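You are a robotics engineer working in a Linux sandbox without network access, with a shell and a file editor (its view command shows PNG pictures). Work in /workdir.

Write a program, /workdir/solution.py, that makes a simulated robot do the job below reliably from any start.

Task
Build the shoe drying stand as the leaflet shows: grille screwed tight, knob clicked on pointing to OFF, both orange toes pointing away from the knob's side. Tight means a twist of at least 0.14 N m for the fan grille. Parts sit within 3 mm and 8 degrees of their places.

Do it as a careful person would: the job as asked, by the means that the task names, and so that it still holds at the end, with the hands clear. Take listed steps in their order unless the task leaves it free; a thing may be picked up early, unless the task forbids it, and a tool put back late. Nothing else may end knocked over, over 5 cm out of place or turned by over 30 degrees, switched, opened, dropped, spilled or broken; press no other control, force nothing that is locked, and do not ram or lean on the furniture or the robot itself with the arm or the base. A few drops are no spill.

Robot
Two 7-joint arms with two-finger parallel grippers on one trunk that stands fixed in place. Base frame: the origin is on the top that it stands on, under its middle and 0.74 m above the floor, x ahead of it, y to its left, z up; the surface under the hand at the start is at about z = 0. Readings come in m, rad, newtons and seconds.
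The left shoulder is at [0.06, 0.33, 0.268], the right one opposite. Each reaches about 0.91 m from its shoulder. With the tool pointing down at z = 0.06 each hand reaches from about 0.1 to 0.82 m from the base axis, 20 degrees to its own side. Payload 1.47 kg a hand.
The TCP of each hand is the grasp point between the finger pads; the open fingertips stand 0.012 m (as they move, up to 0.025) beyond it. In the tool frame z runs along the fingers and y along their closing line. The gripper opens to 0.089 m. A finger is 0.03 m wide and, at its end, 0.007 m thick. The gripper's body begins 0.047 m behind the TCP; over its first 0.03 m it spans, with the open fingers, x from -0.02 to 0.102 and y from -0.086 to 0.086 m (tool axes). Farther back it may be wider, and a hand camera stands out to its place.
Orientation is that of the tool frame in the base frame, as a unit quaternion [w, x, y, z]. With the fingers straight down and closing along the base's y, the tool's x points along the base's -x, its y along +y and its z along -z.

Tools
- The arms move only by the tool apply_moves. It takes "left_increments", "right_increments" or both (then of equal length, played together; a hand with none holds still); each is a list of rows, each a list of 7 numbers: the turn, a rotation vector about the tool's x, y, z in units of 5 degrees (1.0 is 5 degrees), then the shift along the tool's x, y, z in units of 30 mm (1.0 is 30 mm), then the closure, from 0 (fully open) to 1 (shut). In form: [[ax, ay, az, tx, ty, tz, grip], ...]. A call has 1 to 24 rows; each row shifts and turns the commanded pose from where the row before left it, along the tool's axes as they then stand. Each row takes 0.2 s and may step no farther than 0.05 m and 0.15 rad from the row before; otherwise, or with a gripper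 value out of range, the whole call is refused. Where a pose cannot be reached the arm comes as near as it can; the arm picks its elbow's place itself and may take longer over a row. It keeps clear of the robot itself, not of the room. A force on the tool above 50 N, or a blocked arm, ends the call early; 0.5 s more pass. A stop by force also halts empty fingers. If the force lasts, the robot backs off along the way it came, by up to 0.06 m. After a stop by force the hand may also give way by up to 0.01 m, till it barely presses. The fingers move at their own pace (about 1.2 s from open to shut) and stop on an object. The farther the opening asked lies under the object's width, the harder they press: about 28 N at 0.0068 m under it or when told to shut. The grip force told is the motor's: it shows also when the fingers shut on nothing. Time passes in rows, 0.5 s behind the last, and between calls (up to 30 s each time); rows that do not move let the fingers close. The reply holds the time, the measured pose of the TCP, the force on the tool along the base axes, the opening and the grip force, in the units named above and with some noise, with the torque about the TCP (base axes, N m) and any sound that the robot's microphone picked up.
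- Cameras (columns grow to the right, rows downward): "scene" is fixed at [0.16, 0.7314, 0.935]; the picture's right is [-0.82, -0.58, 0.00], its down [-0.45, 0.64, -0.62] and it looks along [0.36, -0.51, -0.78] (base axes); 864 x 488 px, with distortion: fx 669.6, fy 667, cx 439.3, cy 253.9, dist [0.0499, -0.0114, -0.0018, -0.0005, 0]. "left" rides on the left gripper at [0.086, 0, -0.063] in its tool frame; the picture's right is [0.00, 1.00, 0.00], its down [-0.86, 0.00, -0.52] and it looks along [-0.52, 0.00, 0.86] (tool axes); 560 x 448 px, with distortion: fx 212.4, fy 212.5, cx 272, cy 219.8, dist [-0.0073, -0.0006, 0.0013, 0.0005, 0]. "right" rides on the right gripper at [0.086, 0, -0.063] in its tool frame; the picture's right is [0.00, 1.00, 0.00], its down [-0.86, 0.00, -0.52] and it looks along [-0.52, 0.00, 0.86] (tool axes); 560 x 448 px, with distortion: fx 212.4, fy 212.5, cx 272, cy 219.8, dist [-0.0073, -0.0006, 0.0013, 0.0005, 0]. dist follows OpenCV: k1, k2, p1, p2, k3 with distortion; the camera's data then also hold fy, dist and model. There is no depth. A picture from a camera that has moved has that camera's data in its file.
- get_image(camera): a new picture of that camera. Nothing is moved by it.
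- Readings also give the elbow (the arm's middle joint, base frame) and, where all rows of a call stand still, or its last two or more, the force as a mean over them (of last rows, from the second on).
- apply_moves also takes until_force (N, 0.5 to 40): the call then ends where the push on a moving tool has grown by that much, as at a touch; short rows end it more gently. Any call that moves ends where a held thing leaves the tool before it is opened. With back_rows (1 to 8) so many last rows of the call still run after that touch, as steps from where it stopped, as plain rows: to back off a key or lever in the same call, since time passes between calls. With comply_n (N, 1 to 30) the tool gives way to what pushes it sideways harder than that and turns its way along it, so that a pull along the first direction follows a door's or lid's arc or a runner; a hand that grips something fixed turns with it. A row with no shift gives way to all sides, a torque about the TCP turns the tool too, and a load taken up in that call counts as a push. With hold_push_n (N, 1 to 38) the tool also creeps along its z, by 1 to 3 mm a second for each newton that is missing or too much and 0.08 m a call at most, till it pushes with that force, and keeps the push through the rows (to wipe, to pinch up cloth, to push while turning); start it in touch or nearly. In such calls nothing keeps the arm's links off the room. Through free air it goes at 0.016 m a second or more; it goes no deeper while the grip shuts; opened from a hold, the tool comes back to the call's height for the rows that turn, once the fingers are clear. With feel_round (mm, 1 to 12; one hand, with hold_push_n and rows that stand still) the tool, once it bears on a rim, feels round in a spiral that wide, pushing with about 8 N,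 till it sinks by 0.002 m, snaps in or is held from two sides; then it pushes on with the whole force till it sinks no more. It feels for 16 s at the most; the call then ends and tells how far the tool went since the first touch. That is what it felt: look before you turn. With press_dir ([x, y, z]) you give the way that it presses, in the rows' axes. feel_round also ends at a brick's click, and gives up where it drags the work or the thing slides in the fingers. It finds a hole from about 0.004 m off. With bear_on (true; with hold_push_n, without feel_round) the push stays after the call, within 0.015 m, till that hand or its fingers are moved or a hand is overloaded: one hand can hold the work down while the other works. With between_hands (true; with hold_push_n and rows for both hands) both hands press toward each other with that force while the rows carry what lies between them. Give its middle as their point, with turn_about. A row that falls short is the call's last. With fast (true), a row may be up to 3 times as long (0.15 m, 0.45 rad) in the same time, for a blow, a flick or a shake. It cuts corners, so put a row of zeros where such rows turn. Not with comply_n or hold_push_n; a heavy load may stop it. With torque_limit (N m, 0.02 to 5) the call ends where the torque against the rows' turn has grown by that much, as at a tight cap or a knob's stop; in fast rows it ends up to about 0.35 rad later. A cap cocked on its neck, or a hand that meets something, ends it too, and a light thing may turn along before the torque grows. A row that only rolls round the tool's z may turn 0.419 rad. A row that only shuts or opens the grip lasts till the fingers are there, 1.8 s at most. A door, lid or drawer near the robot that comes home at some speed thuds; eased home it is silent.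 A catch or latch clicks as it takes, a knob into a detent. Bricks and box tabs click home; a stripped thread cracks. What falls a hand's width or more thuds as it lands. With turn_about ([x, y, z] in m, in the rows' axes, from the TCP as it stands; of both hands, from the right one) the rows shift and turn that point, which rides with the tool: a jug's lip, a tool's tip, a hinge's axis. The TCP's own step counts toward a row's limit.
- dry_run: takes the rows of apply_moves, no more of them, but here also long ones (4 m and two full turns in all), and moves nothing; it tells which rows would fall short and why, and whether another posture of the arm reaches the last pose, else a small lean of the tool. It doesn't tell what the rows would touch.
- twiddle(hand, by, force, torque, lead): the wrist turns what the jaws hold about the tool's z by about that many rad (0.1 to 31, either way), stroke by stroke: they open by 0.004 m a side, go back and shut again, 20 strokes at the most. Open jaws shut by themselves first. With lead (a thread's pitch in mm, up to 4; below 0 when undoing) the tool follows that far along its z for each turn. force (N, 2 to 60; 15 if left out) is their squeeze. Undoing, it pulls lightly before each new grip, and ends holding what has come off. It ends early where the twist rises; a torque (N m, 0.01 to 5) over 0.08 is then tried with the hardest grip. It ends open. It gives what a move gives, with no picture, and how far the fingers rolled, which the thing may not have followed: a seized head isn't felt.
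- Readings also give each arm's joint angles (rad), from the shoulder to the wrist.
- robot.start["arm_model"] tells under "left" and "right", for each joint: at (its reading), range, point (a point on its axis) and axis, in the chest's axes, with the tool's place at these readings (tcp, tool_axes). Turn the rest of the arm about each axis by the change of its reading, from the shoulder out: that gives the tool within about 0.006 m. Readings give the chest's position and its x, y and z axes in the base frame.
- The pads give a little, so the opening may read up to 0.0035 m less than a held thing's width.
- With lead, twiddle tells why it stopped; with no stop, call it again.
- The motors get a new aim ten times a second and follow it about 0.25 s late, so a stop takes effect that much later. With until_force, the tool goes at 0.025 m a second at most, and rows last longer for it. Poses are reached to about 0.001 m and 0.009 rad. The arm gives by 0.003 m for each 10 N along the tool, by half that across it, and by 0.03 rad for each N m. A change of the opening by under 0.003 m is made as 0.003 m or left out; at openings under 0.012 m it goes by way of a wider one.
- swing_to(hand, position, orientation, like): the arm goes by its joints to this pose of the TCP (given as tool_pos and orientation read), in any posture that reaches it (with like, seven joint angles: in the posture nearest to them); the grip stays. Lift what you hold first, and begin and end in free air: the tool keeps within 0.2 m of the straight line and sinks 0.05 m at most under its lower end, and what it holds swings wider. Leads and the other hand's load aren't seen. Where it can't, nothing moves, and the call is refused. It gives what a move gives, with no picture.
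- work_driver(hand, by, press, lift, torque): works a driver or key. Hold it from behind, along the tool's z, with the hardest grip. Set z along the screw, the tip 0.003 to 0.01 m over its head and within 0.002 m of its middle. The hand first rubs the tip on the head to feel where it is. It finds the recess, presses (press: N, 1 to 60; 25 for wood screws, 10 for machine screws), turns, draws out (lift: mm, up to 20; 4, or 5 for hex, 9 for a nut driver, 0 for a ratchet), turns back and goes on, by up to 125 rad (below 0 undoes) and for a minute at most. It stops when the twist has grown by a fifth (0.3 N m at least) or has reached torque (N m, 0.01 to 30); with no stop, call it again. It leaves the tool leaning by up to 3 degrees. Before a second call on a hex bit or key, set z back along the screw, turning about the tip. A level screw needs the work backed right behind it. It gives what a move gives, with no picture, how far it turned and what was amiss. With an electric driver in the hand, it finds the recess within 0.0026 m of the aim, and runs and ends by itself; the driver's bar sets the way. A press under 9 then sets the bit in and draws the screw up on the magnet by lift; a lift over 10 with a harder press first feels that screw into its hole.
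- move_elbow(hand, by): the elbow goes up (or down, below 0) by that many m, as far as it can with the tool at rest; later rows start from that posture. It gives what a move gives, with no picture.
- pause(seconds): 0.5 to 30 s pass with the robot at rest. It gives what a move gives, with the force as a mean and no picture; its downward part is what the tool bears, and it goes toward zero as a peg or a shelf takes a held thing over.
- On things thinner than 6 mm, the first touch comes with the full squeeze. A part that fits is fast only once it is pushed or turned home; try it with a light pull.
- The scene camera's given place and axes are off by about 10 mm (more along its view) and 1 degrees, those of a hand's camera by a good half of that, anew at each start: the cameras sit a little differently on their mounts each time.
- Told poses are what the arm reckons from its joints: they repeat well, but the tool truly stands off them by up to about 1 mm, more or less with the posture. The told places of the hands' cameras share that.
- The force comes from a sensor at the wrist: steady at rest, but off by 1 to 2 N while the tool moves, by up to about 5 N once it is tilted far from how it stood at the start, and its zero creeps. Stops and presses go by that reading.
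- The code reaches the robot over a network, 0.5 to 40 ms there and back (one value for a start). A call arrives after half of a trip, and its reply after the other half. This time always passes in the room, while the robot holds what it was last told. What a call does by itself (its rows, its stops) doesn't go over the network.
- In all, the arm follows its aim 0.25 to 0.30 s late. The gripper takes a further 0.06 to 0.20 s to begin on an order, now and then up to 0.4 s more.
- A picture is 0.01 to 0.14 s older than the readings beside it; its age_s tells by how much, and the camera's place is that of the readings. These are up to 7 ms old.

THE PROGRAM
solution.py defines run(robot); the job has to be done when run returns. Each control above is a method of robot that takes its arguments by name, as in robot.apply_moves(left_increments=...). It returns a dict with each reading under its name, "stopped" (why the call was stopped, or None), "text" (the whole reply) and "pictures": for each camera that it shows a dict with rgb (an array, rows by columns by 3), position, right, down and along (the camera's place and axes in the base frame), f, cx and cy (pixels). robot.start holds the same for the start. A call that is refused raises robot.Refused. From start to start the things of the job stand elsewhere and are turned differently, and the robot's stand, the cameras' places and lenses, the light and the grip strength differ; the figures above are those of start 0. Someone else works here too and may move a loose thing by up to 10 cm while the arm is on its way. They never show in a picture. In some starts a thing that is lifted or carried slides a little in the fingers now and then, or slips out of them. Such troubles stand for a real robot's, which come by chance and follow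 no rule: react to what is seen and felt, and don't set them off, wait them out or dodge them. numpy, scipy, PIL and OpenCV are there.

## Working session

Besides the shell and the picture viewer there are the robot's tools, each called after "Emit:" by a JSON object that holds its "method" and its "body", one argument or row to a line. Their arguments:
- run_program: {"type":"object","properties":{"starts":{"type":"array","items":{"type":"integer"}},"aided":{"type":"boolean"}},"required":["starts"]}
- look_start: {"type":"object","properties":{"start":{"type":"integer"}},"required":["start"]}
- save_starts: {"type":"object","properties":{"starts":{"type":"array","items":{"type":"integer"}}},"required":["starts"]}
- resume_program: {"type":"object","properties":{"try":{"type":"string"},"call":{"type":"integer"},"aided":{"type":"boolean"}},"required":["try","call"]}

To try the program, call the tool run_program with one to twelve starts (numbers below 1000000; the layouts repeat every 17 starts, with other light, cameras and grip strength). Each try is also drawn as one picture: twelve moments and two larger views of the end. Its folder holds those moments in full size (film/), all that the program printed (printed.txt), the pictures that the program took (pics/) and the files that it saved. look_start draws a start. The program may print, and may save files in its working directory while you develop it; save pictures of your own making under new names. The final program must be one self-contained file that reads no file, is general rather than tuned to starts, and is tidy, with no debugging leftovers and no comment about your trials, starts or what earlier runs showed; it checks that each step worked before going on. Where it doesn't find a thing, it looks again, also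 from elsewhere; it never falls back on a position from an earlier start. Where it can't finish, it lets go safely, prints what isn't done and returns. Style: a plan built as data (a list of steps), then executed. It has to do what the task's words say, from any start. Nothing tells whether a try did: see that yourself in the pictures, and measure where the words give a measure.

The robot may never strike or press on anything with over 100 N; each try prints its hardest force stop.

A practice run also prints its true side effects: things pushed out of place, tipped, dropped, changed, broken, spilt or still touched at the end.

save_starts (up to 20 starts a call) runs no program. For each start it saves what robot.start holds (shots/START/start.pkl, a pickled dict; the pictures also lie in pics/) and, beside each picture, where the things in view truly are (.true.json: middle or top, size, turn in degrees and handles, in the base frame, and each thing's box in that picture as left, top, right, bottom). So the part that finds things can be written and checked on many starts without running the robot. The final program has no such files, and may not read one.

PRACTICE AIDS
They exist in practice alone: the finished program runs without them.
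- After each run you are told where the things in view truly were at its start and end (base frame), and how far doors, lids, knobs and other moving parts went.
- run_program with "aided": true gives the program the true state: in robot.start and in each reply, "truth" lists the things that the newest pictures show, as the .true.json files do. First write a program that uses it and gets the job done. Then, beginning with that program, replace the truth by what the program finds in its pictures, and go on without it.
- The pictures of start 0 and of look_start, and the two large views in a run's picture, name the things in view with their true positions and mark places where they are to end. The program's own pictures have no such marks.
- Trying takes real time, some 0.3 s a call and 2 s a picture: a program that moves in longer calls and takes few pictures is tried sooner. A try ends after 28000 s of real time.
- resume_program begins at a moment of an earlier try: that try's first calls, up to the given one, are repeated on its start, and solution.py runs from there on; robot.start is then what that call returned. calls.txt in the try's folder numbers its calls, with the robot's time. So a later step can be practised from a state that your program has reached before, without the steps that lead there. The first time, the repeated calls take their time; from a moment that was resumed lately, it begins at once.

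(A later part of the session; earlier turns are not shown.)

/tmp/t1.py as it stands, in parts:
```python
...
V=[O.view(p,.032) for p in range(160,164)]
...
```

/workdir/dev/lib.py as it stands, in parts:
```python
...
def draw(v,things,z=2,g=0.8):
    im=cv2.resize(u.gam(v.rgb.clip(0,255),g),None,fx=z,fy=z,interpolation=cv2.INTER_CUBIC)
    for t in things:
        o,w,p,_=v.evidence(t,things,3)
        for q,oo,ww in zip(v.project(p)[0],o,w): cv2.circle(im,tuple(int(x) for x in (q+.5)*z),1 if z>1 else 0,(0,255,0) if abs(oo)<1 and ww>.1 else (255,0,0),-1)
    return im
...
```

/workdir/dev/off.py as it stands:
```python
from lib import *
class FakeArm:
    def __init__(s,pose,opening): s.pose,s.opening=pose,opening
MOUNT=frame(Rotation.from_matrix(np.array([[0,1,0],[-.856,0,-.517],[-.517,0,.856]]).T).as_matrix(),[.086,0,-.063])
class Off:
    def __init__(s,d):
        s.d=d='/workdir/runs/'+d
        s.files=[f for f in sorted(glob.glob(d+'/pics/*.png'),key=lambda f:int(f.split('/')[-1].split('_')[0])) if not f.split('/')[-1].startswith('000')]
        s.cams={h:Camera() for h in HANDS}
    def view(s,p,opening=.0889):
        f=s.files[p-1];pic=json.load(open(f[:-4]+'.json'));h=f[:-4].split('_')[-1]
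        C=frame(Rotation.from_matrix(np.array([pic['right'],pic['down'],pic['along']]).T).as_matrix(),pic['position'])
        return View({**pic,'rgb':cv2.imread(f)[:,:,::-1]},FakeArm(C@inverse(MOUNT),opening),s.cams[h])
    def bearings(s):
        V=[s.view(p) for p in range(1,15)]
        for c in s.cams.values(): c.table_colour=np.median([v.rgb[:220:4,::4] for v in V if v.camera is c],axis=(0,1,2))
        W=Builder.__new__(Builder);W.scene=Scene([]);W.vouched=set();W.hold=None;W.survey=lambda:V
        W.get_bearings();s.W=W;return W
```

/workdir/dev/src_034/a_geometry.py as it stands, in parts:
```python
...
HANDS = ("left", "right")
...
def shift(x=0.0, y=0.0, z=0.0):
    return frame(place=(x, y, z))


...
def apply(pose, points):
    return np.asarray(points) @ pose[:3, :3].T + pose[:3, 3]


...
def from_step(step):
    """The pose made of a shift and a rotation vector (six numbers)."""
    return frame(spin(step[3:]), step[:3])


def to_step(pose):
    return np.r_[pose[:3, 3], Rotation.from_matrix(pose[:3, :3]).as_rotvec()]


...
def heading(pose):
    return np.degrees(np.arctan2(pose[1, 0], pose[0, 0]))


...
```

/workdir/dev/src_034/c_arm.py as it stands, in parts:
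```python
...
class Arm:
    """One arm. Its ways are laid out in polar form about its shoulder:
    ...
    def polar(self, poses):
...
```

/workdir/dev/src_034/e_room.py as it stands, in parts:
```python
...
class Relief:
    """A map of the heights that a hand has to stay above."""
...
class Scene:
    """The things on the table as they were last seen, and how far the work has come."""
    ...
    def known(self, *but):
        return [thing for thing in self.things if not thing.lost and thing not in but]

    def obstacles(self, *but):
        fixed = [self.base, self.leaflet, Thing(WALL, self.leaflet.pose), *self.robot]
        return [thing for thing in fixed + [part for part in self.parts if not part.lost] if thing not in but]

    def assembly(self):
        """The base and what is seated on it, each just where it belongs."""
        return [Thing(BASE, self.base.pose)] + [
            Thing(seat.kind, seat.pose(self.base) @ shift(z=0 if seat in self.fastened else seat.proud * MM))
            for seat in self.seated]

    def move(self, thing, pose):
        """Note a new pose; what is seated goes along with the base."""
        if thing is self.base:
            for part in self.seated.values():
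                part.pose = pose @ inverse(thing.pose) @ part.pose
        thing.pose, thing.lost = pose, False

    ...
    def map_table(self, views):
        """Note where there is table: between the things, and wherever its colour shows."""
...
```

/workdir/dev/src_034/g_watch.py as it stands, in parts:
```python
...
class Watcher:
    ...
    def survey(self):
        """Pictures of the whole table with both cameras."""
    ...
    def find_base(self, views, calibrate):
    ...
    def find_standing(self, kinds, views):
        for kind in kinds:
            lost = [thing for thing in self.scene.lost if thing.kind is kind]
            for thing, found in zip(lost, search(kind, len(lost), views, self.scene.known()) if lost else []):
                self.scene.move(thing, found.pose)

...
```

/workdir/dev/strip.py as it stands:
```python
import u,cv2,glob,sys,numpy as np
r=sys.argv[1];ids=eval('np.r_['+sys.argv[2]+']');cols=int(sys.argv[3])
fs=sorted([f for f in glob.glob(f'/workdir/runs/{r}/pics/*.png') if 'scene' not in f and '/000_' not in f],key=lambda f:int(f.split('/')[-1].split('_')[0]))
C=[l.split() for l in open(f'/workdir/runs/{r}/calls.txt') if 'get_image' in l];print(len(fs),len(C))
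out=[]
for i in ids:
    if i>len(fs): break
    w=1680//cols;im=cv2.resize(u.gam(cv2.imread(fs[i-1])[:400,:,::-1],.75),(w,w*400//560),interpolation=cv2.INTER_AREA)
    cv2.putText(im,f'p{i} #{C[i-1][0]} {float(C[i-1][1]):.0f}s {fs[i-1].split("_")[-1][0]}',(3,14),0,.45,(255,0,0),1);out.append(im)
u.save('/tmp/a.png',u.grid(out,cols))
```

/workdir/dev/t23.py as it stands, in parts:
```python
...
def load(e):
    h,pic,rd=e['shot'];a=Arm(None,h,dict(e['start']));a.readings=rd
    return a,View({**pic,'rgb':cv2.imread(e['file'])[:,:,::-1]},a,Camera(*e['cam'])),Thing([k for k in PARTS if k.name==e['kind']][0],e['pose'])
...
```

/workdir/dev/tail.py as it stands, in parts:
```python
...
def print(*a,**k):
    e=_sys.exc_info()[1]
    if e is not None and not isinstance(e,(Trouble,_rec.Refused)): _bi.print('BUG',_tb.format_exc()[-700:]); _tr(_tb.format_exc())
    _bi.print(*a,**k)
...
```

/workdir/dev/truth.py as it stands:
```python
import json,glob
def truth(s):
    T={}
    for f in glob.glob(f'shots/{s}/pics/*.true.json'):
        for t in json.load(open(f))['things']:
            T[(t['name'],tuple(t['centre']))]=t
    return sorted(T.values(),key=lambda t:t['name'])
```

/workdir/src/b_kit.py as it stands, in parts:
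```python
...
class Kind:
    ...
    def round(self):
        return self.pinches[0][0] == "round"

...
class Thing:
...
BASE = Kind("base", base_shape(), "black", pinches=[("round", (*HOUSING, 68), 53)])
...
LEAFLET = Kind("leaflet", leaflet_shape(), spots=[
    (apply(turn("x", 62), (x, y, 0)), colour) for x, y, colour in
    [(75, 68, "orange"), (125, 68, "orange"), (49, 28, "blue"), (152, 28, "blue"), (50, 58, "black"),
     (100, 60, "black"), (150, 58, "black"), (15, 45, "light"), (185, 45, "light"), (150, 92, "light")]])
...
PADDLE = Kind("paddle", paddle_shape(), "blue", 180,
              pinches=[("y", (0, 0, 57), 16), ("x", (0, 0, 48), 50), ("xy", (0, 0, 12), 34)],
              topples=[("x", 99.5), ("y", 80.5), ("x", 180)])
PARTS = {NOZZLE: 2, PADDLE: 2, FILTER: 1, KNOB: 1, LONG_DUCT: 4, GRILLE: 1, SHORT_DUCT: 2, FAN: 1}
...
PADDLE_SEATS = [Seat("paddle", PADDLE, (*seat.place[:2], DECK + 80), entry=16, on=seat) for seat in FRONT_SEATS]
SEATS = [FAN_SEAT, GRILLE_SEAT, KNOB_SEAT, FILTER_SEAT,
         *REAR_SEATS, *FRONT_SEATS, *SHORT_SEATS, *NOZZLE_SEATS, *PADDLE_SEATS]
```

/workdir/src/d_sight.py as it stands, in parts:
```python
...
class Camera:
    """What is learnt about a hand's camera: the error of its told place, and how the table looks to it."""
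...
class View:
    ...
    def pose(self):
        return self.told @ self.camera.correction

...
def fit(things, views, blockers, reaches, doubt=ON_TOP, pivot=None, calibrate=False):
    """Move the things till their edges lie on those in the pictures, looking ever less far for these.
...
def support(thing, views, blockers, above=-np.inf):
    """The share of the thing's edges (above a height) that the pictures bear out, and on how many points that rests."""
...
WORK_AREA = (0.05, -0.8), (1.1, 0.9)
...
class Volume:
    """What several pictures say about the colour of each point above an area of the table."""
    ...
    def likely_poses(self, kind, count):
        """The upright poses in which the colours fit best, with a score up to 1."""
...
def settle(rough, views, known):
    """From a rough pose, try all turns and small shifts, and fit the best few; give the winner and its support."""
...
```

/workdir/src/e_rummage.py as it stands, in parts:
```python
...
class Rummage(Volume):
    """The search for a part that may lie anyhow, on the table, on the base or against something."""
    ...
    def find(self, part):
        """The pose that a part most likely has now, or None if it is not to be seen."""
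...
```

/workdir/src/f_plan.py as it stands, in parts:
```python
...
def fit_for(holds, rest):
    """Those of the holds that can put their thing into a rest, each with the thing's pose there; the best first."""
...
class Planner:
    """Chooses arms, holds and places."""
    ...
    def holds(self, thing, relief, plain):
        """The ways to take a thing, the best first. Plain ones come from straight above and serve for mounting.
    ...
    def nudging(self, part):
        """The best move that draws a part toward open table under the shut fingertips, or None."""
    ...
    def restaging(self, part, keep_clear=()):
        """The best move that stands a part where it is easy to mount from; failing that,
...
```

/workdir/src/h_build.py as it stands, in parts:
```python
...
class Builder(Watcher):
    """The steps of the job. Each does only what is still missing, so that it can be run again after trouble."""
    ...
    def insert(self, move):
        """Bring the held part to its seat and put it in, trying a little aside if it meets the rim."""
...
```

View /tmp/a.png

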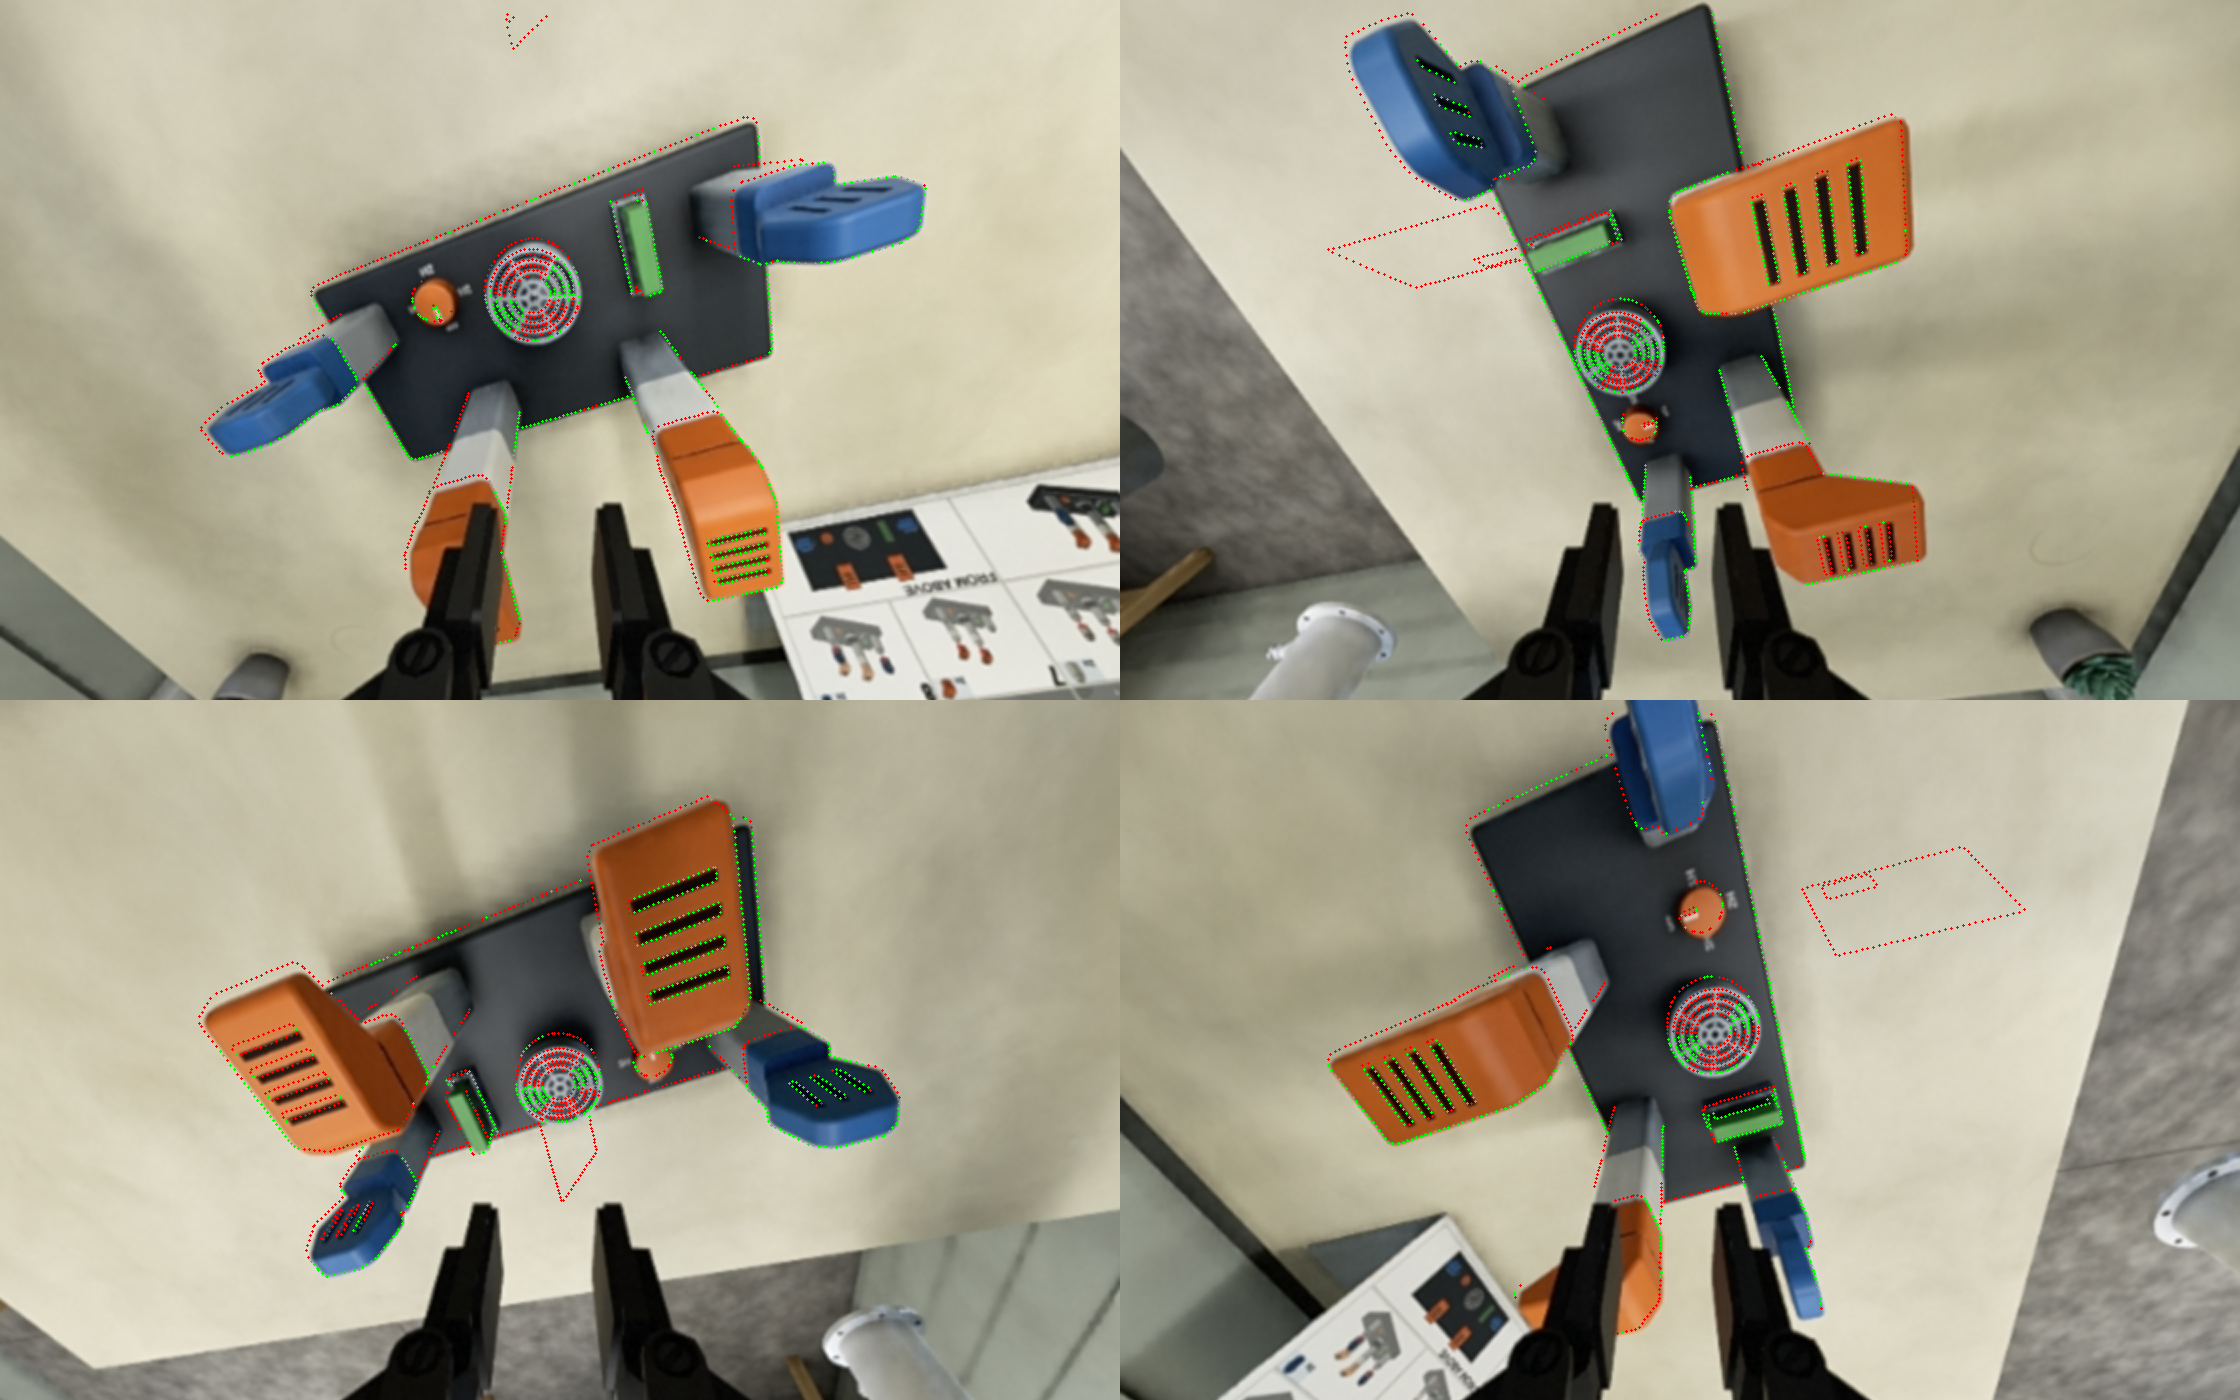

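```bash
cd /workdir/dev; cat > /tmp/t2.py <<'EOF'
exec(open('/tmp/t1.py').read().split("for seat in [*PADDLE")[0])
S=[1e3,1e3,1e3,57.3,57.3,57.3]
for h,c in O.cams.items(): print(h,to_step(c.correction)*S)
body=sc.assembly()
for i in range(3):
    fit(body,V,body,(6,4,3,2,2),pivot=shift(*body[0].middle),calibrate=True)
    print(to_step(O.cams['right'].correction)*S,[round(float(support(b,V,body)[0]),2) for b in body])
good=O.cams['right'].correction.copy()
O=Off('041_start67')
import lib
_fit=lib.fit
def f(*a,**k):
    _fit(*a,**k)
    if k.get('calibrate'): print(len(a[0]),a[3],*[to_step(c.correction)*S for c in O.cams.values()])
lib.fit=f
W=O.bearings();V=W.survey();K=W.scene.known()
for i in (0,7): print([round(float(support(b,V[i:i+7],K)[0]),2) for b in K])
cv2.imwrite('/tmp/a.png',np.vstack([np.hstack([draw(v,K,2)[:700] for v in V[i:i+2]]) for i in (8,11)])[:,:,::-1])
for i in range(3): f(K[:1]+K[2:],V,K,(5,4,3,2),calibrate=True)
for i in (0,7): print([round(float(support(b,V[i:i+7],K)[0]),2) for b in K])
EOF
python /tmp/t2.py
```

```text
0.5755039 [0.59 0.   0.  ] 80.0
   0.2499550370061907 [0.59 0.   0.  ] -83.53127763453635
0.54913265 [0.59 0.04 0.  ] 85.0
   0.27752949512047204 [0.59 0.   0.  ] -84.41855683874114
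[0.59 0.   0.  ] -84.25565393005128 False
[0.59 0.   0.  ] -84.392921342711 False
left [ 7.31  2.1  -0.73  0.3  -0.15 -0.1 ]
right [ 0.52 -0.19 -8.74  0.15 -0.29 -0.15]
[ -1.12  -1.81 -10.15   0.28  -0.13  -0.37] [0.78, 0.0, 0.8, 0.82, 0.72, 0.74, 0.81, 0.51, 0.64, 0.76, 0.74, 0.82, 0.81, 0.78, 0.64]
[ -1.61  -1.84 -10.19   0.28   0.02  -0.61] [0.78, 0.0, 0.8, 0.82, 0.72, 0.74, 0.81, 0.51, 0.63, 0.77, 0.75, 0.83, 0.81, 0.79, 0.62]
[ -2.04  -1.84 -10.19   0.27   0.16  -0.84] [0.78, 0.0, 0.8, 0.81, 0.71, 0.74, 0.81, 0.51, 0.63, 0.77, 0.75, 0.83, 0.8, 0.79, 0.63]
1 (12, 10, 8, 6, 4) [ 7.23  1.5  -1.83  0.15 -0.23  0.01] [-1.71  1.4  -7.34  0.3  -0.08 -0.03]
1 (6, 4, 3, 2.5) [ 7.32  0.66 -1.69  0.05 -0.15 -0.16] [-0.49  2.63 -7.68  0.43 -0.13 -0.09]
15 (3, 2.5, 2) [ 7.33  1.86 -1.01  0.25 -0.15 -0.12] [-0.02  0.61 -8.18  0.21 -0.21 -0.14]
15 (3, 2.5, 2) [ 7.31  2.1  -0.73  0.3  -0.15 -0.1 ] [ 0.52 -0.19 -8.74  0.15 -0.29 -0.15]
[0.56, 0.7, 0.75, 0.44, 0.7, 0.62, 0.76, 0.78, 0.7, 0.67, 0.79, 0.5, 0.2, 0.58, 0.51, 0.55]
[0.46, 0.43, 0.59, 0.52, 0.55, 0.46, 0.56, 0.48, 0.56, 0.42, 0.62, 0.47, 0.32, 0.57, 0.45, 0.38]
15 (5, 4, 3, 2) [ 7.72  1.47 -0.29  0.27 -0.29  0.07] [  0.41  -1.34 -10.96   0.19  -0.47  -0.04]
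15 (5, 4, 3, 2) [ 7.86  0.65  0.62  0.24 -0.33  0.12] [  0.43  -1.35 -10.73   0.24  -0.5   -0.06]
15 (5, 4, 3, 2) [ 7.85  0.6   0.78  0.24 -0.33  0.13] [  0.48  -1.3  -10.64   0.26  -0.51  -0.06]
[0.64, 0.39, 0.77, 0.73, 0.7, 0.57, 0.76, 0.81, 0.7, 0.71, 0.81, 0.76, 0.5, 0.57, 0.51, 0.57]
[0.63, 0.45, 0.73, 0.81, 0.74, 0.68, 0.76, 0.77, 0.79, 0.75, 0.82, 0.76, 0.67, 0.66, 0.58, 0.58]
```

View /tmp/a.png

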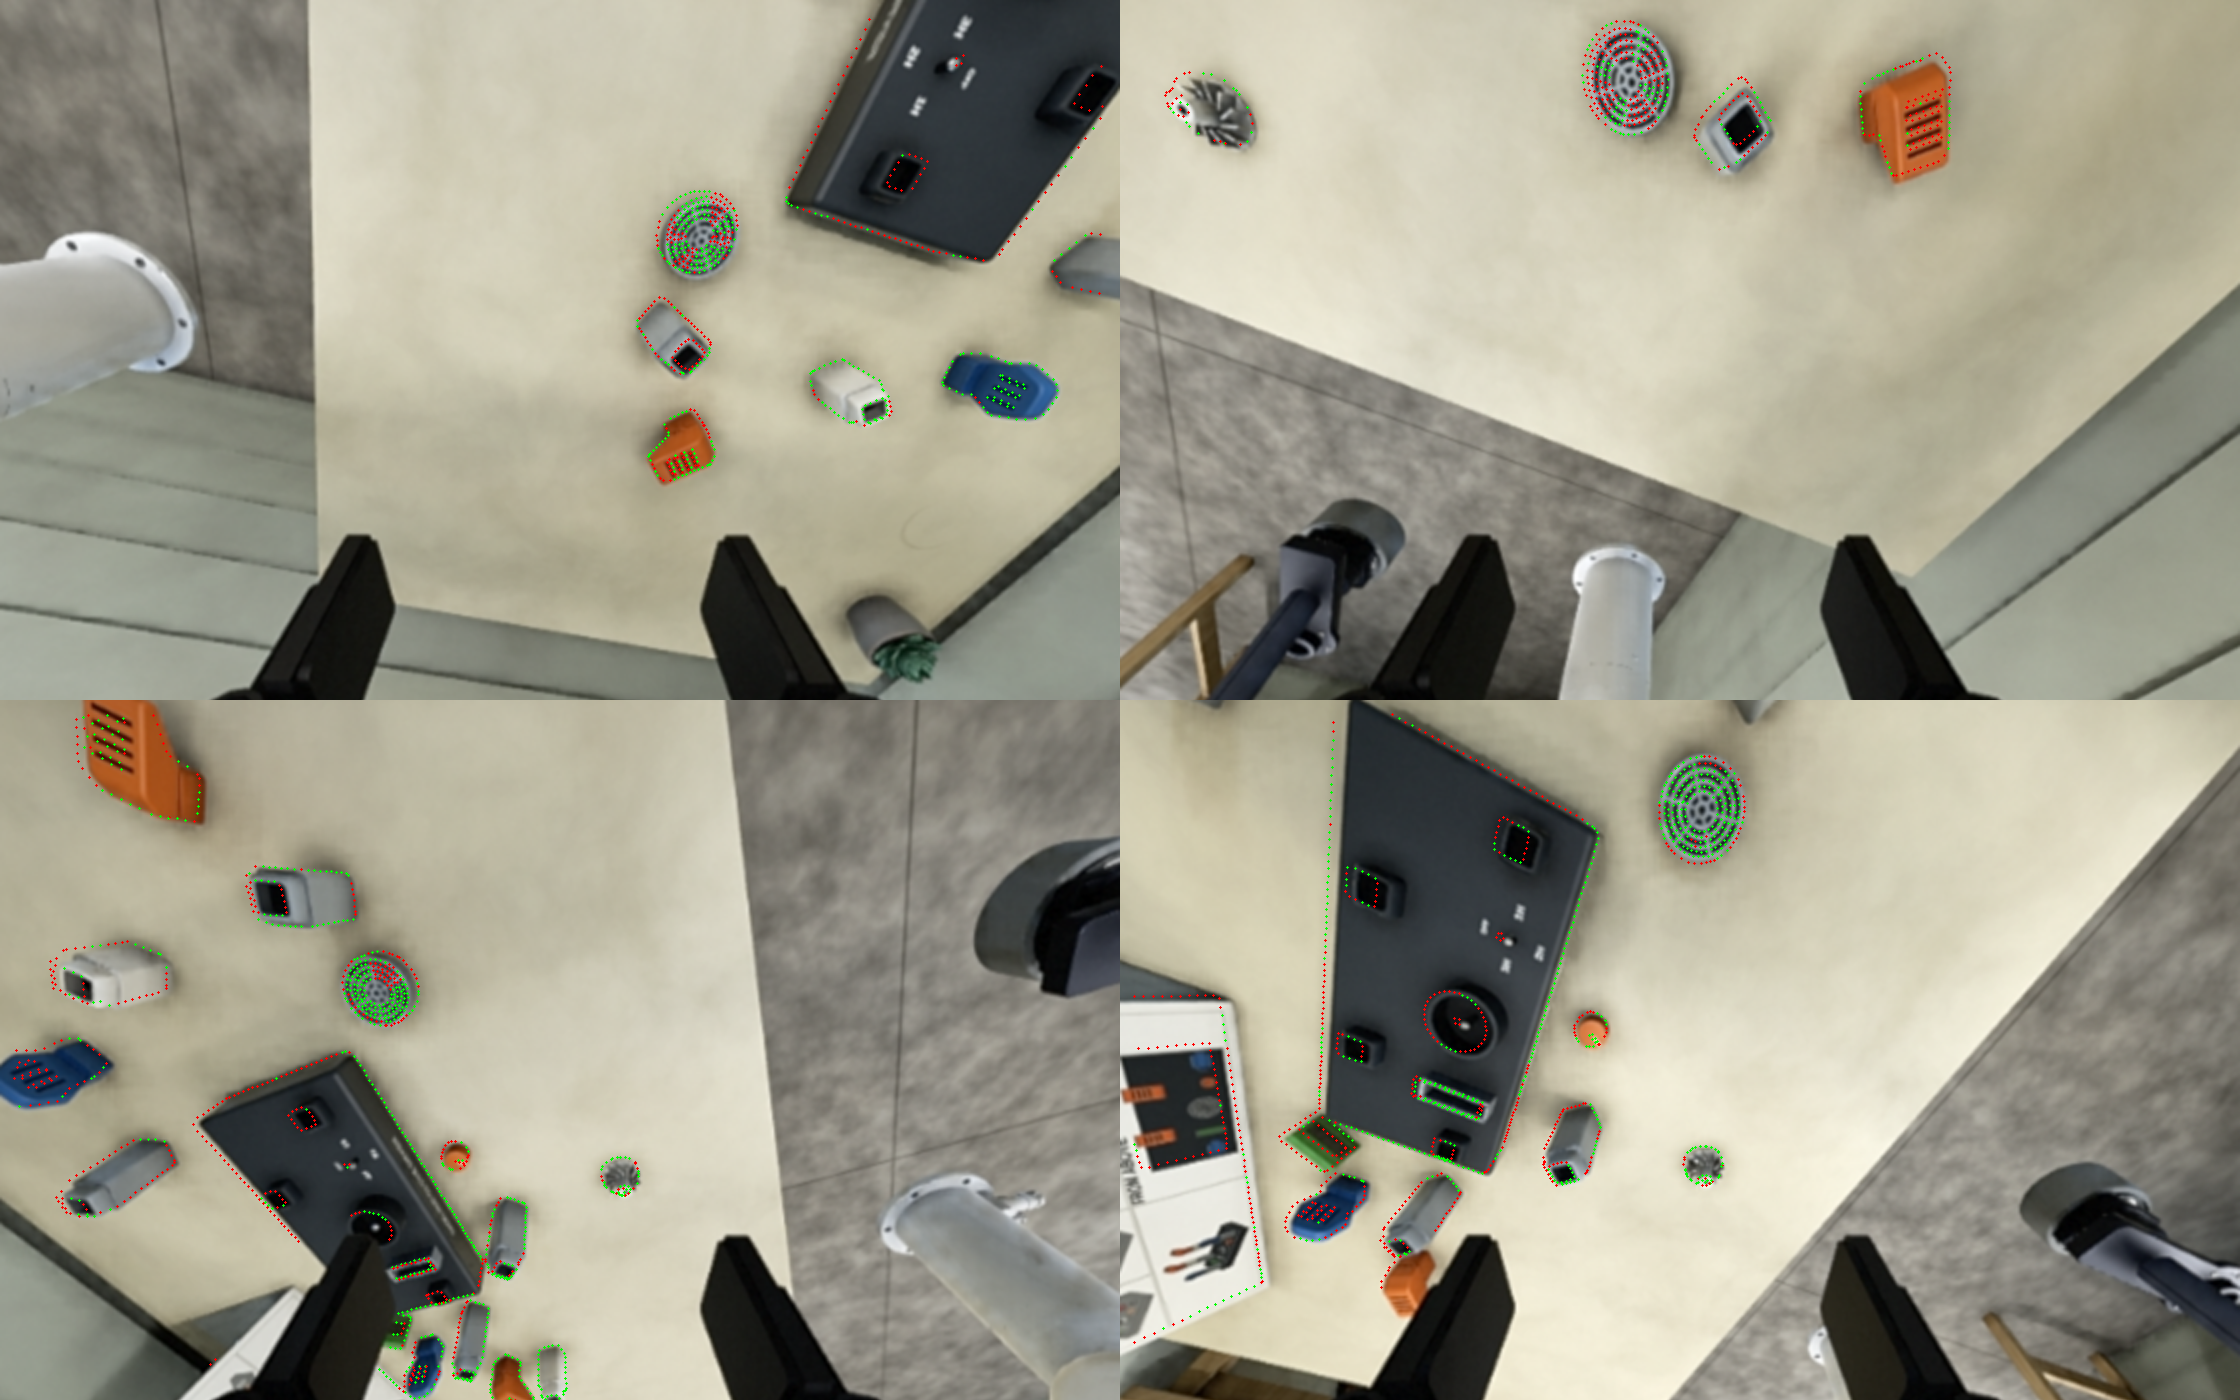

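```bash
cd /workdir/dev; cat > calib_check.py <<'EOF'
from off import *
import copy
S=np.array([1e3,1e3,1e3,57.3,57.3,57.3])
def one(d):
    cv2.setNumThreads(1)
    O=Off(d);V=[O.view(p) for p in range(1,15)]
    for c in O.cams.values(): c.table_colour=np.median([v.rgb[:220:4,::4] for v in V if v.camera is c],axis=(0,1,2))
    W=Builder.__new__(Builder);W.scene=sc=Scene([]);W.vouched=set();W.hold=None
    W.find_base(V,True);W.find_standing([LEAFLET,*PARTS],V)
    st=[t.pose.copy() for t in sc.things],[c.correction.copy() for c in O.cams.values()];res=[]
    pickle.dump((st,[t.lost for t in sc.things]),open(f'/tmp/cal_{d}.pkl','wb'))
    for sched in [(),(3,2.5,2)*2,(6,5,4,3,2)*2,(8,6,6,5,5,4,4,3,3,2.5,2,2,2)]:
        for t,p in zip(sc.things,st[0]): t.pose=p
        for c,p in zip(O.cams.values(),st[1]): c.correction=p
        fit(sc.known(sc.leaflet),V,sc.known(),sched,calibrate=True)
        res.append(([c.correction for c in O.cams.values()],np.mean([support(t,V,sc.known())[0] for t in sc.known(sc.leaflet)])))
    P=np.array([0,.02,.13])
    print(d,len(sc.lost),*[f"| {1e3*np.linalg.norm(apply(r[0][0],P)-apply(res[-1][0][0],P)):.1f} {1e3*np.linalg.norm(apply(r[0][1],P)-apply(res[-1][0][1],P)):.1f} {r[1]:.2f}" for r in res],flush=True)
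if __name__=='__main__':
    from multiprocessing import Pool
    ds=[os.path.basename(d) for pat in sys.argv[1:] for d in sorted(glob.glob('/workdir/runs/'+pat))]
    Pool(2).map(one,ds,1)
EOF
time OMP_NUM_THREADS=1 OPENBLAS_NUM_THREADS=1 timeout 570 python calib_check.py '039*' '040*' '041*'
```

```text
039_start53 0 | 0.3 1.0 0.69 | 0.0 0.0 0.71 | 0.1 0.1 0.71 | 0.0 0.0 0.71
039_start52 0 | 0.7 0.8 0.70 | 0.0 0.0 0.72 | 0.0 0.0 0.72 | 0.0 0.0 0.72
039_start54 0 | 0.2 0.4 0.71 | 0.0 0.0 0.71 | 0.0 0.0 0.71 | 0.0 0.0 0.72
039_start55 0 | 2.2 1.9 0.57 | 0.1 0.1 0.66 | 0.1 0.2 0.66 | 0.0 0.0 0.66
039_start56 0 | 0.3 0.9 0.70 | 0.0 0.0 0.72 | 0.0 0.1 0.72 | 0.0 0.0 0.72
039_start57 0 | 1.5 0.9 0.64 | 0.0 0.0 0.71 | 0.0 0.0 0.71 | 0.0 0.0 0.71
040_start58 0 | 3.8 0.4 0.60 | 0.1 0.0 0.67 | 0.0 0.0 0.67 | 0.0 0.0 0.67
040_start59 0 | 2.0 1.2 0.63 | 0.1 0.0 0.66 | 0.2 0.1 0.66 | 0.0 0.0 0.66
040_start60 0 | 0.2 0.5 0.69 | 0.0 0.0 0.71 | 0.0 0.0 0.71 | 0.0 0.0 0.71
040_start61 0 | 1.7 1.2 0.66 | 0.1 0.1 0.71 | 0.2 0.1 0.71 | 0.0 0.0 0.71
040_start62 0 | 3.5 2.6 0.58 | 0.0 0.1 0.69 | 0.1 0.1 0.69 | 0.0 0.0 0.70
040_start63 0 | 2.7 2.5 0.55 | 0.2 0.1 0.64 | 0.1 0.2 0.64 | 0.0 0.0 0.64
041_start64 0 | 1.2 1.3 0.66 | 0.1 0.1 0.69 | 0.2 0.2 0.69 | 0.0 0.0 0.69
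041_start65 0 | 1.0 1.7 0.67 | 0.0 0.0 0.70 | 0.1 0.1 0.70 | 0.0 0.0 0.70
041_start66 0 | 0.5 1.0 0.67 | 0.0 0.0 0.70 | 0.1 0.1 0.70 | 0.0 0.0 0.70
041_start67 0 | 2.7 4.7 0.51 | 2.1 2.4 0.56 | 0.3 0.2 0.70 | 0.0 0.0 0.70
041_start68 0 | 1.4 0.9 0.62 | 0.1 0.0 0.65 | 0.1 0.0 0.65 | 0.0 0.0 0.65
real	3m34.522s
user	6m22.401s
sys	0m1.053s
```

```bash
cd /workdir/dev; python strip.py 041_start67 "272:302" 6; cat ../src/e_rummage.py
```

```text
315 315


# ---------------------------------------------------------------- finding a part that has fallen

def disc(radius):
    return cv2.getStructuringElement(cv2.MORPH_ELLIPSE, (2 * radius + 1,) * 2)


def come_to_rest(thing):
    """The thing put just into one of its rests on the table or the deck, if it is that near to one; else None."""
    for rest, level in itertools.product(thing.kind.rests, (0, DECK * MM)):
        pose = max(shift(z=level) @ rest @ thing.kind.turns, key=lambda pose: pose[2, :3] @ thing.pose[2, :3])
        pose = turn("z", heading(thing.pose @ inverse(pose))) @ pose
        offset = thing.middle - apply(pose, thing.kind.shape.middle)
        if pose[2, :3] @ thing.pose[2, :3] > 0.98 and abs(offset[2]) < 0.01:
            return Thing(thing.kind, shift(*offset[:2]) @ pose)
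    return None


class Rummage(Volume):
    """The search for a part that may lie anyhow, on the table, on the base or against something."""

    def __init__(self, kind, views, scene):
        self.kind, self.known, self.table = kind, scene.known(), scene.table
        super().__init__(views, self.known, WORK_AREA, 0.004)
        self.ground = Relief(self.known).heights[..., 0]
        colour = "pale" if kind.colour in ("grey", "white") else kind.colour
        self.decks = {view: self.paint_deck(view, scene.base.pose, scene.known(scene.base), colour) for view in views}
        self.colour = np.dstack([self.layer(height, colour) for height in np.arange(0, 0.2, self.cell)])

    @staticmethod
    def paint_deck(view, base_pose, others, colour):
        """The glossy deck is as pale as some parts, so on it these are told by their edges."""
        deck = 1 - view.uncovered([Thing(BARE_DECK, base_pose)])
        bare = view.uncovered([Thing(FITTINGS, base_pose), *others])
        slopes = cv2.morphologyEx(cv2.GaussianBlur(view.channels[..., 0], (0, 0), 1), cv2.MORPH_GRADIENT, disc(1))
        edgy = cv2.erode(cv2.dilate((slopes > 14) & cv2.erode(deck & bare, disc(4)), disc(24)), disc(18))
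        shown = edgy if colour == "pale" else view.colours[colour] & view.uncovered(others)
        return deck * view.uncovered([other for other in others if other.top > 0.1]) * (1 + shown)

    def paint(self, view, mask, height, colour):
        return np.maximum(super().paint(view, mask, height, colour), self.decks[view] * (height > DECK * MM))

    def patches(self):
        """The places near the cameras where most of the part's colour is left over."""
        places = np.moveaxis(np.indices(self.counts), 0, -1) * self.cell + self.corner
        above = np.arange(self.colour.shape[2]) * self.cell - self.ground[cell_of(places)][..., None]
        scores = (ndimage.gaussian_filter(self.colour, 2.5) * (abs(above - 0.01) < 0.035)).max(2)
        eyes = np.array([view.pose[:2, 3] for view in self.views])
        near = (np.linalg.norm(places[:, :, None] - eyes, axis=3) < 0.3).sum(2) > 1
        remoteness = ((places - eyes.mean(0)) ** 2).sum(2) / (25 * eyes.var(0).sum() + 0.02)
        scores *= near * self.table[cell_of(places)] / (1 + remoteness)
        return [np.r_[places[at], 0] for at in summits(scores, 4, 12) if scores[at] > 0.3]

    def lay(self, rotation, place):
        """The part turned so and laid near a place on whatever is there, and how well the colours fit it.
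        A place above the table is taken as it is."""
        shape = self.kind.shape
        if place[2] > 0:
            return Thing(self.kind, frame(rotation, place) @ shift(*-shape.middle)), 1.0
        outer = (shape.cloud[::4] - shape.middle) @ rotation.T
        outer -= 0.004 * unit(outer)
        places = place + block(range(-11, 12), range(-11, 12), [0]) * self.cell
        places[:, 2] = (self.ground[cell_of(places[:, None] + outer)] - outer[:, 2]).max(1)
        inner = places[:, None] + (shape.inner - shape.middle) @ rotation.T - [*self.corner, 0]
        scores = ndimage.map_coordinates(self.colour, inner.T / self.cell, order=0).mean(0)
        return Thing(self.kind, frame(rotation, places[scores.argmax()]) @ shift(*-shape.middle)), scores.max()

    def merit(self, thing, views):
        """How clearly more of its edges are borne out than would be by chance; less if it is sunk or afloat."""
        share, count = support(thing, views, self.known)
        points = apply(thing.pose, self.kind.shape.inner)
        depths = np.min([other.kind.shape.distance(apply(inverse(other.pose), points)) for other in self.known], axis=0)
        depths = np.minimum(depths, points[:, 2])
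        return (share - 0.3 - (depths < 0).mean() / 2 - 10 * max(depths.min() - 0.012, 0)) * np.sqrt(count)

    def explain(self, place):
        """The poses that might account for a patch, each with its merit."""
        kind = self.kind
        tilts = kind.rests + [turn("x", tilt) @ turn("z", angle) for tilt in range(15, 180, 15)
                              for angle in np.arange(0, kind.period or 1, 18 / np.sin(np.radians(tilt)))]
        laid = [self.lay((turn("z", yaw) @ tilt)[:3, :3], place) for tilt in tilts for yaw in range(0, 360, 15)]
        likeliest, best = max(laid, key=lambda entry: entry[1])
        views = best_views(likeliest, self.views, self.known, 4)
        if len(views) < 2:
            return
        blurs = [max(1, round(0.003 / view.pixel_size(likeliest.middle))) for view in views]
        offsets = block(range(-3, 4), range(-3, 4), (-1, 0, 1)) * 0.003
        near = [other for other in self.known if np.linalg.norm(other.middle - place) < other.kind.shape.radius + 0.12]
        scores = np.reshape([slide(trial, views, blurs, near, offsets) if score > 0.65 * best else 0
                             for trial, score in laid], (len(tilts), -1))
        scores *= scores == ndimage.maximum_filter1d(scores + 0, 5, mode="wrap")
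        for row in range(len(kind.rests)):
            scores[row, np.argsort(scores[row])[-2:]] *= 10
        for index in np.argsort(-scores.ravel())[:min(2 * len(kind.rests) + 10, np.count_nonzero(scores))]:
            trial = laid[index][0]
            rough = come_to_rest(trial)
            fit([trial], views, near, (8, 6, 5, 4, 3, 2.5), doubt=ANYHOW, pivot=shift(*trial.middle))
            yield 0.8 * self.merit(trial, views), trial
            for resting in filter(None, [rough, come_to_rest(trial)]):
                fit([resting], views, near, (6, 4, 3, 2.5))
                yield self.merit(resting, views), resting

    def sweep(self, place):
        """The rests on the table round a place, each with its merit. These are found by their edges alone,
        since in some light a part has the colour of the table."""
        offsets = block(range(-16, 17), range(-16, 17), [0]) * 0.003
        for rest in self.kind.rests:
            centred = Thing(self.kind, shift(*(place - apply(rest, self.kind.shape.middle))[:2]) @ rest)
            views = best_views(centred, self.views, [], 4)
            blurs = [max(1, round(0.003 / view.pixel_size(place))) for view in views]
            trials = [turned(centred, yaw) for yaw in range(0, 360, 15) if len(views) > 1]
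            for trial in sorted(trials, key=lambda trial: -slide(trial, views, blurs, [], offsets))[:3]:
                fit([trial], views, self.known, (8, 6, 4, 3, 2.5))
                if sum(view.sees(trial.middle, self.known)[0] for view in views) > 1:
                    yield 0.8 * self.merit(trial, views), trial

    def find(self, part):
        """The pose that a part most likely has now, or None if it is not to be seen."""
        unmoved = Thing(part.kind, part.pose)
        views = best_views(unmoved, self.views, self.known, 4)
        fit([unmoved], views, self.known, (6, 4, 3, 2.5))
        findings = [(2.2, None), (1.3 * self.merit(unmoved, views), unmoved)]
        places = self.patches() + [part.middle] * bool(part.middle[2] > DECK * MM)
        for number, (method, place) in enumerate(itertools.product((self.explain, self.sweep), places)):
            if number == 0 or max(merit for merit, _ in findings) < 5:
                findings += method(place)
        found = max(findings, key=lambda finding: finding[0])[1]
        if found and part.kind is FILTER and found.pose[2, 2] < -0.1:       # it is the same either way up
            return found.pose @ shift(*2 * FILTER.shape.middle) @ FLIP
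        return found and found.pose
```

View /tmp/a.png

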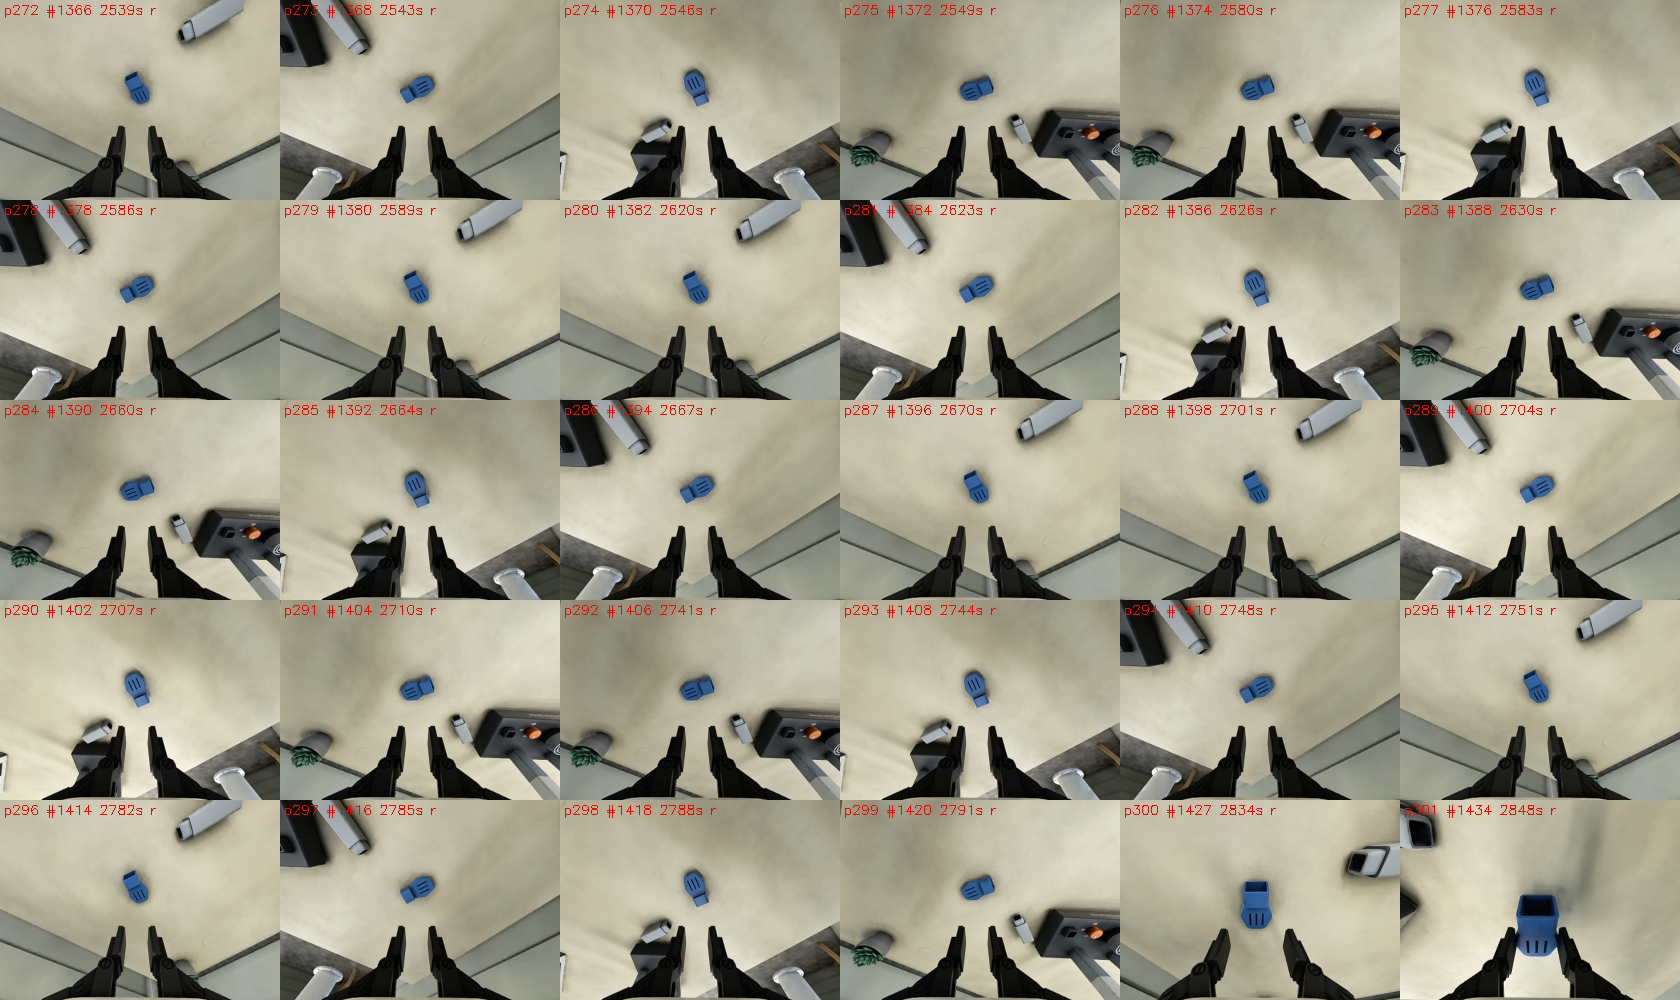

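Emit:
{"method": "save_starts", "body": {
  "starts": [67]
}}

```text
shots/67: start.pkl, pics/000_scene.true.json, pics/000_right.true.json, pics/000_left.true.json
```

```bash
cd /workdir/dev; cat > /tmp/t3.py <<'EOF'
import sys;sys.path.insert(0,'/workdir/dev')
from off import *
st=pickle.load(open('/workdir/shots/67/start.pkl','rb'))
arms=[Arm(None,h,dict(st)) for h in HANDS];print([a.shoulder for a in arms])
O=Off('041_start67');O.cams={h:Camera(*c) for h,c in pickle.load(open('/tmp/c67.pkl','rb')).items()}
W=Builder.__new__(Builder);W.scene=sc=Scene(arms);W.vouched=set();W.hold=None;W.planner=P=Planner(arms,sc)
(poses,_),lost=pickle.load(open('/tmp/cal_041_start67.pkl','rb'))
for t,p in zip(sc.things,poses): sc.move(t,p)
sc.map_table([O.view(p) for p in range(1,15)])
V=[O.view(p,.032) for p in range(168,175)]
seed=Volume(V, [], WORK_AREA, 0.008).likely_poses(BASE, 1)[0][1]
sc.move(sc.base,settle(Thing(BASE, seed), V, [])[0].pose)
free=list(sc.parts)
for seat in SEATS:
    p=next(q for q in free if q.kind is seat.kind);free.remove(p);p.pose=seat.pose(sc.base);p.lost=False;sc.seated[seat]=p
print(sc.base.pose[:3,3],heading(sc.base.pose))
seat=max(PADDLE_SEATS,key=lambda s:s.place[0]);p=sc.seated.pop(seat)
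for good in (0,1):
  if good: O.cams['right'].correction=from_step(np.array([.48,-1.3,-10.64,.26,-.51,-.06])/[1e3,1e3,1e3,57.3,57.3,57.3])
  for a in (272,276):
    V=[O.view(q,.032) for q in range(a,a+4)];p.lost=True
    pose=Rummage(PADDLE,V,sc).find(p);sc.move(p,pose);print(p.middle*1000,pose[2],support(p,V,[]),arms[1].polar(pose)[:2],pose[:3,2])
    rel=Relief(sc.obstacles(p));H=P.holds(p,rel,False);print(len(H),[len(fit_for(H,r)) for r in PADDLE.rests])
    t=time.time();m=P.restaging(p);print(m and m.cost,time.time()-t);m=P.nudging(p);print(m and m.cost)
print([r[2] for r in PADDLE.rests],PADDLE.pinches)
EOF
python /tmp/t3.py
```

```text
[array([0.06, 0.33, 0.27]), array([ 0.06, -0.33,  0.27])]
[ 0.53 -0.01  0.  ] -53.564256411282976
[ 652.44 -389.56   20.97] [-0.02  0.98 -0.19  0.03] (np.float64(0.5733473230494557), 662) [ 0.56 -4.34] [ 0.88 -0.43 -0.19]
58 [0, 58, 0, 22]
None 14.348957061767578
None
[ 652.45 -389.51   20.97] [-0.02  0.98 -0.19  0.03] (np.float64(0.580047676240066), 664) [ 0.56 -4.34] [ 0.88 -0.43 -0.19]
58 [0, 58, 0, 22]
None 14.151050329208374
None
[ 652.52 -389.31   14.23] [ 0.   -0.99 -0.17  0.02] (np.float64(0.7462256507393024), 640) [ 0.56 -4.34] [ 0.89 -0.43 -0.17]
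52 [0, 52, 0, 16]
None 14.467974185943604
None
[ 652.51 -389.2    14.23] [ 0.   -0.99 -0.17  0.02] (np.float64(0.7564041255588533), 639) [ 0.56 -4.33] [ 0.89 -0.43 -0.17]
52 [0, 52, 0, 16]
None 14.556580543518066
None
[array([0., 0., 1., 0.]), array([ 0.  ,  0.99, -0.17,  0.02]), array([-0.99,  0.  ,  0.17,  0.02]), array([ 0.  ,  0.  , -1.  ,  0.08])] [('y', (0, 0, 57), 16), ('x', (0, 0, 48), 50), ('xy', (0, 0, 12), 34)]
```

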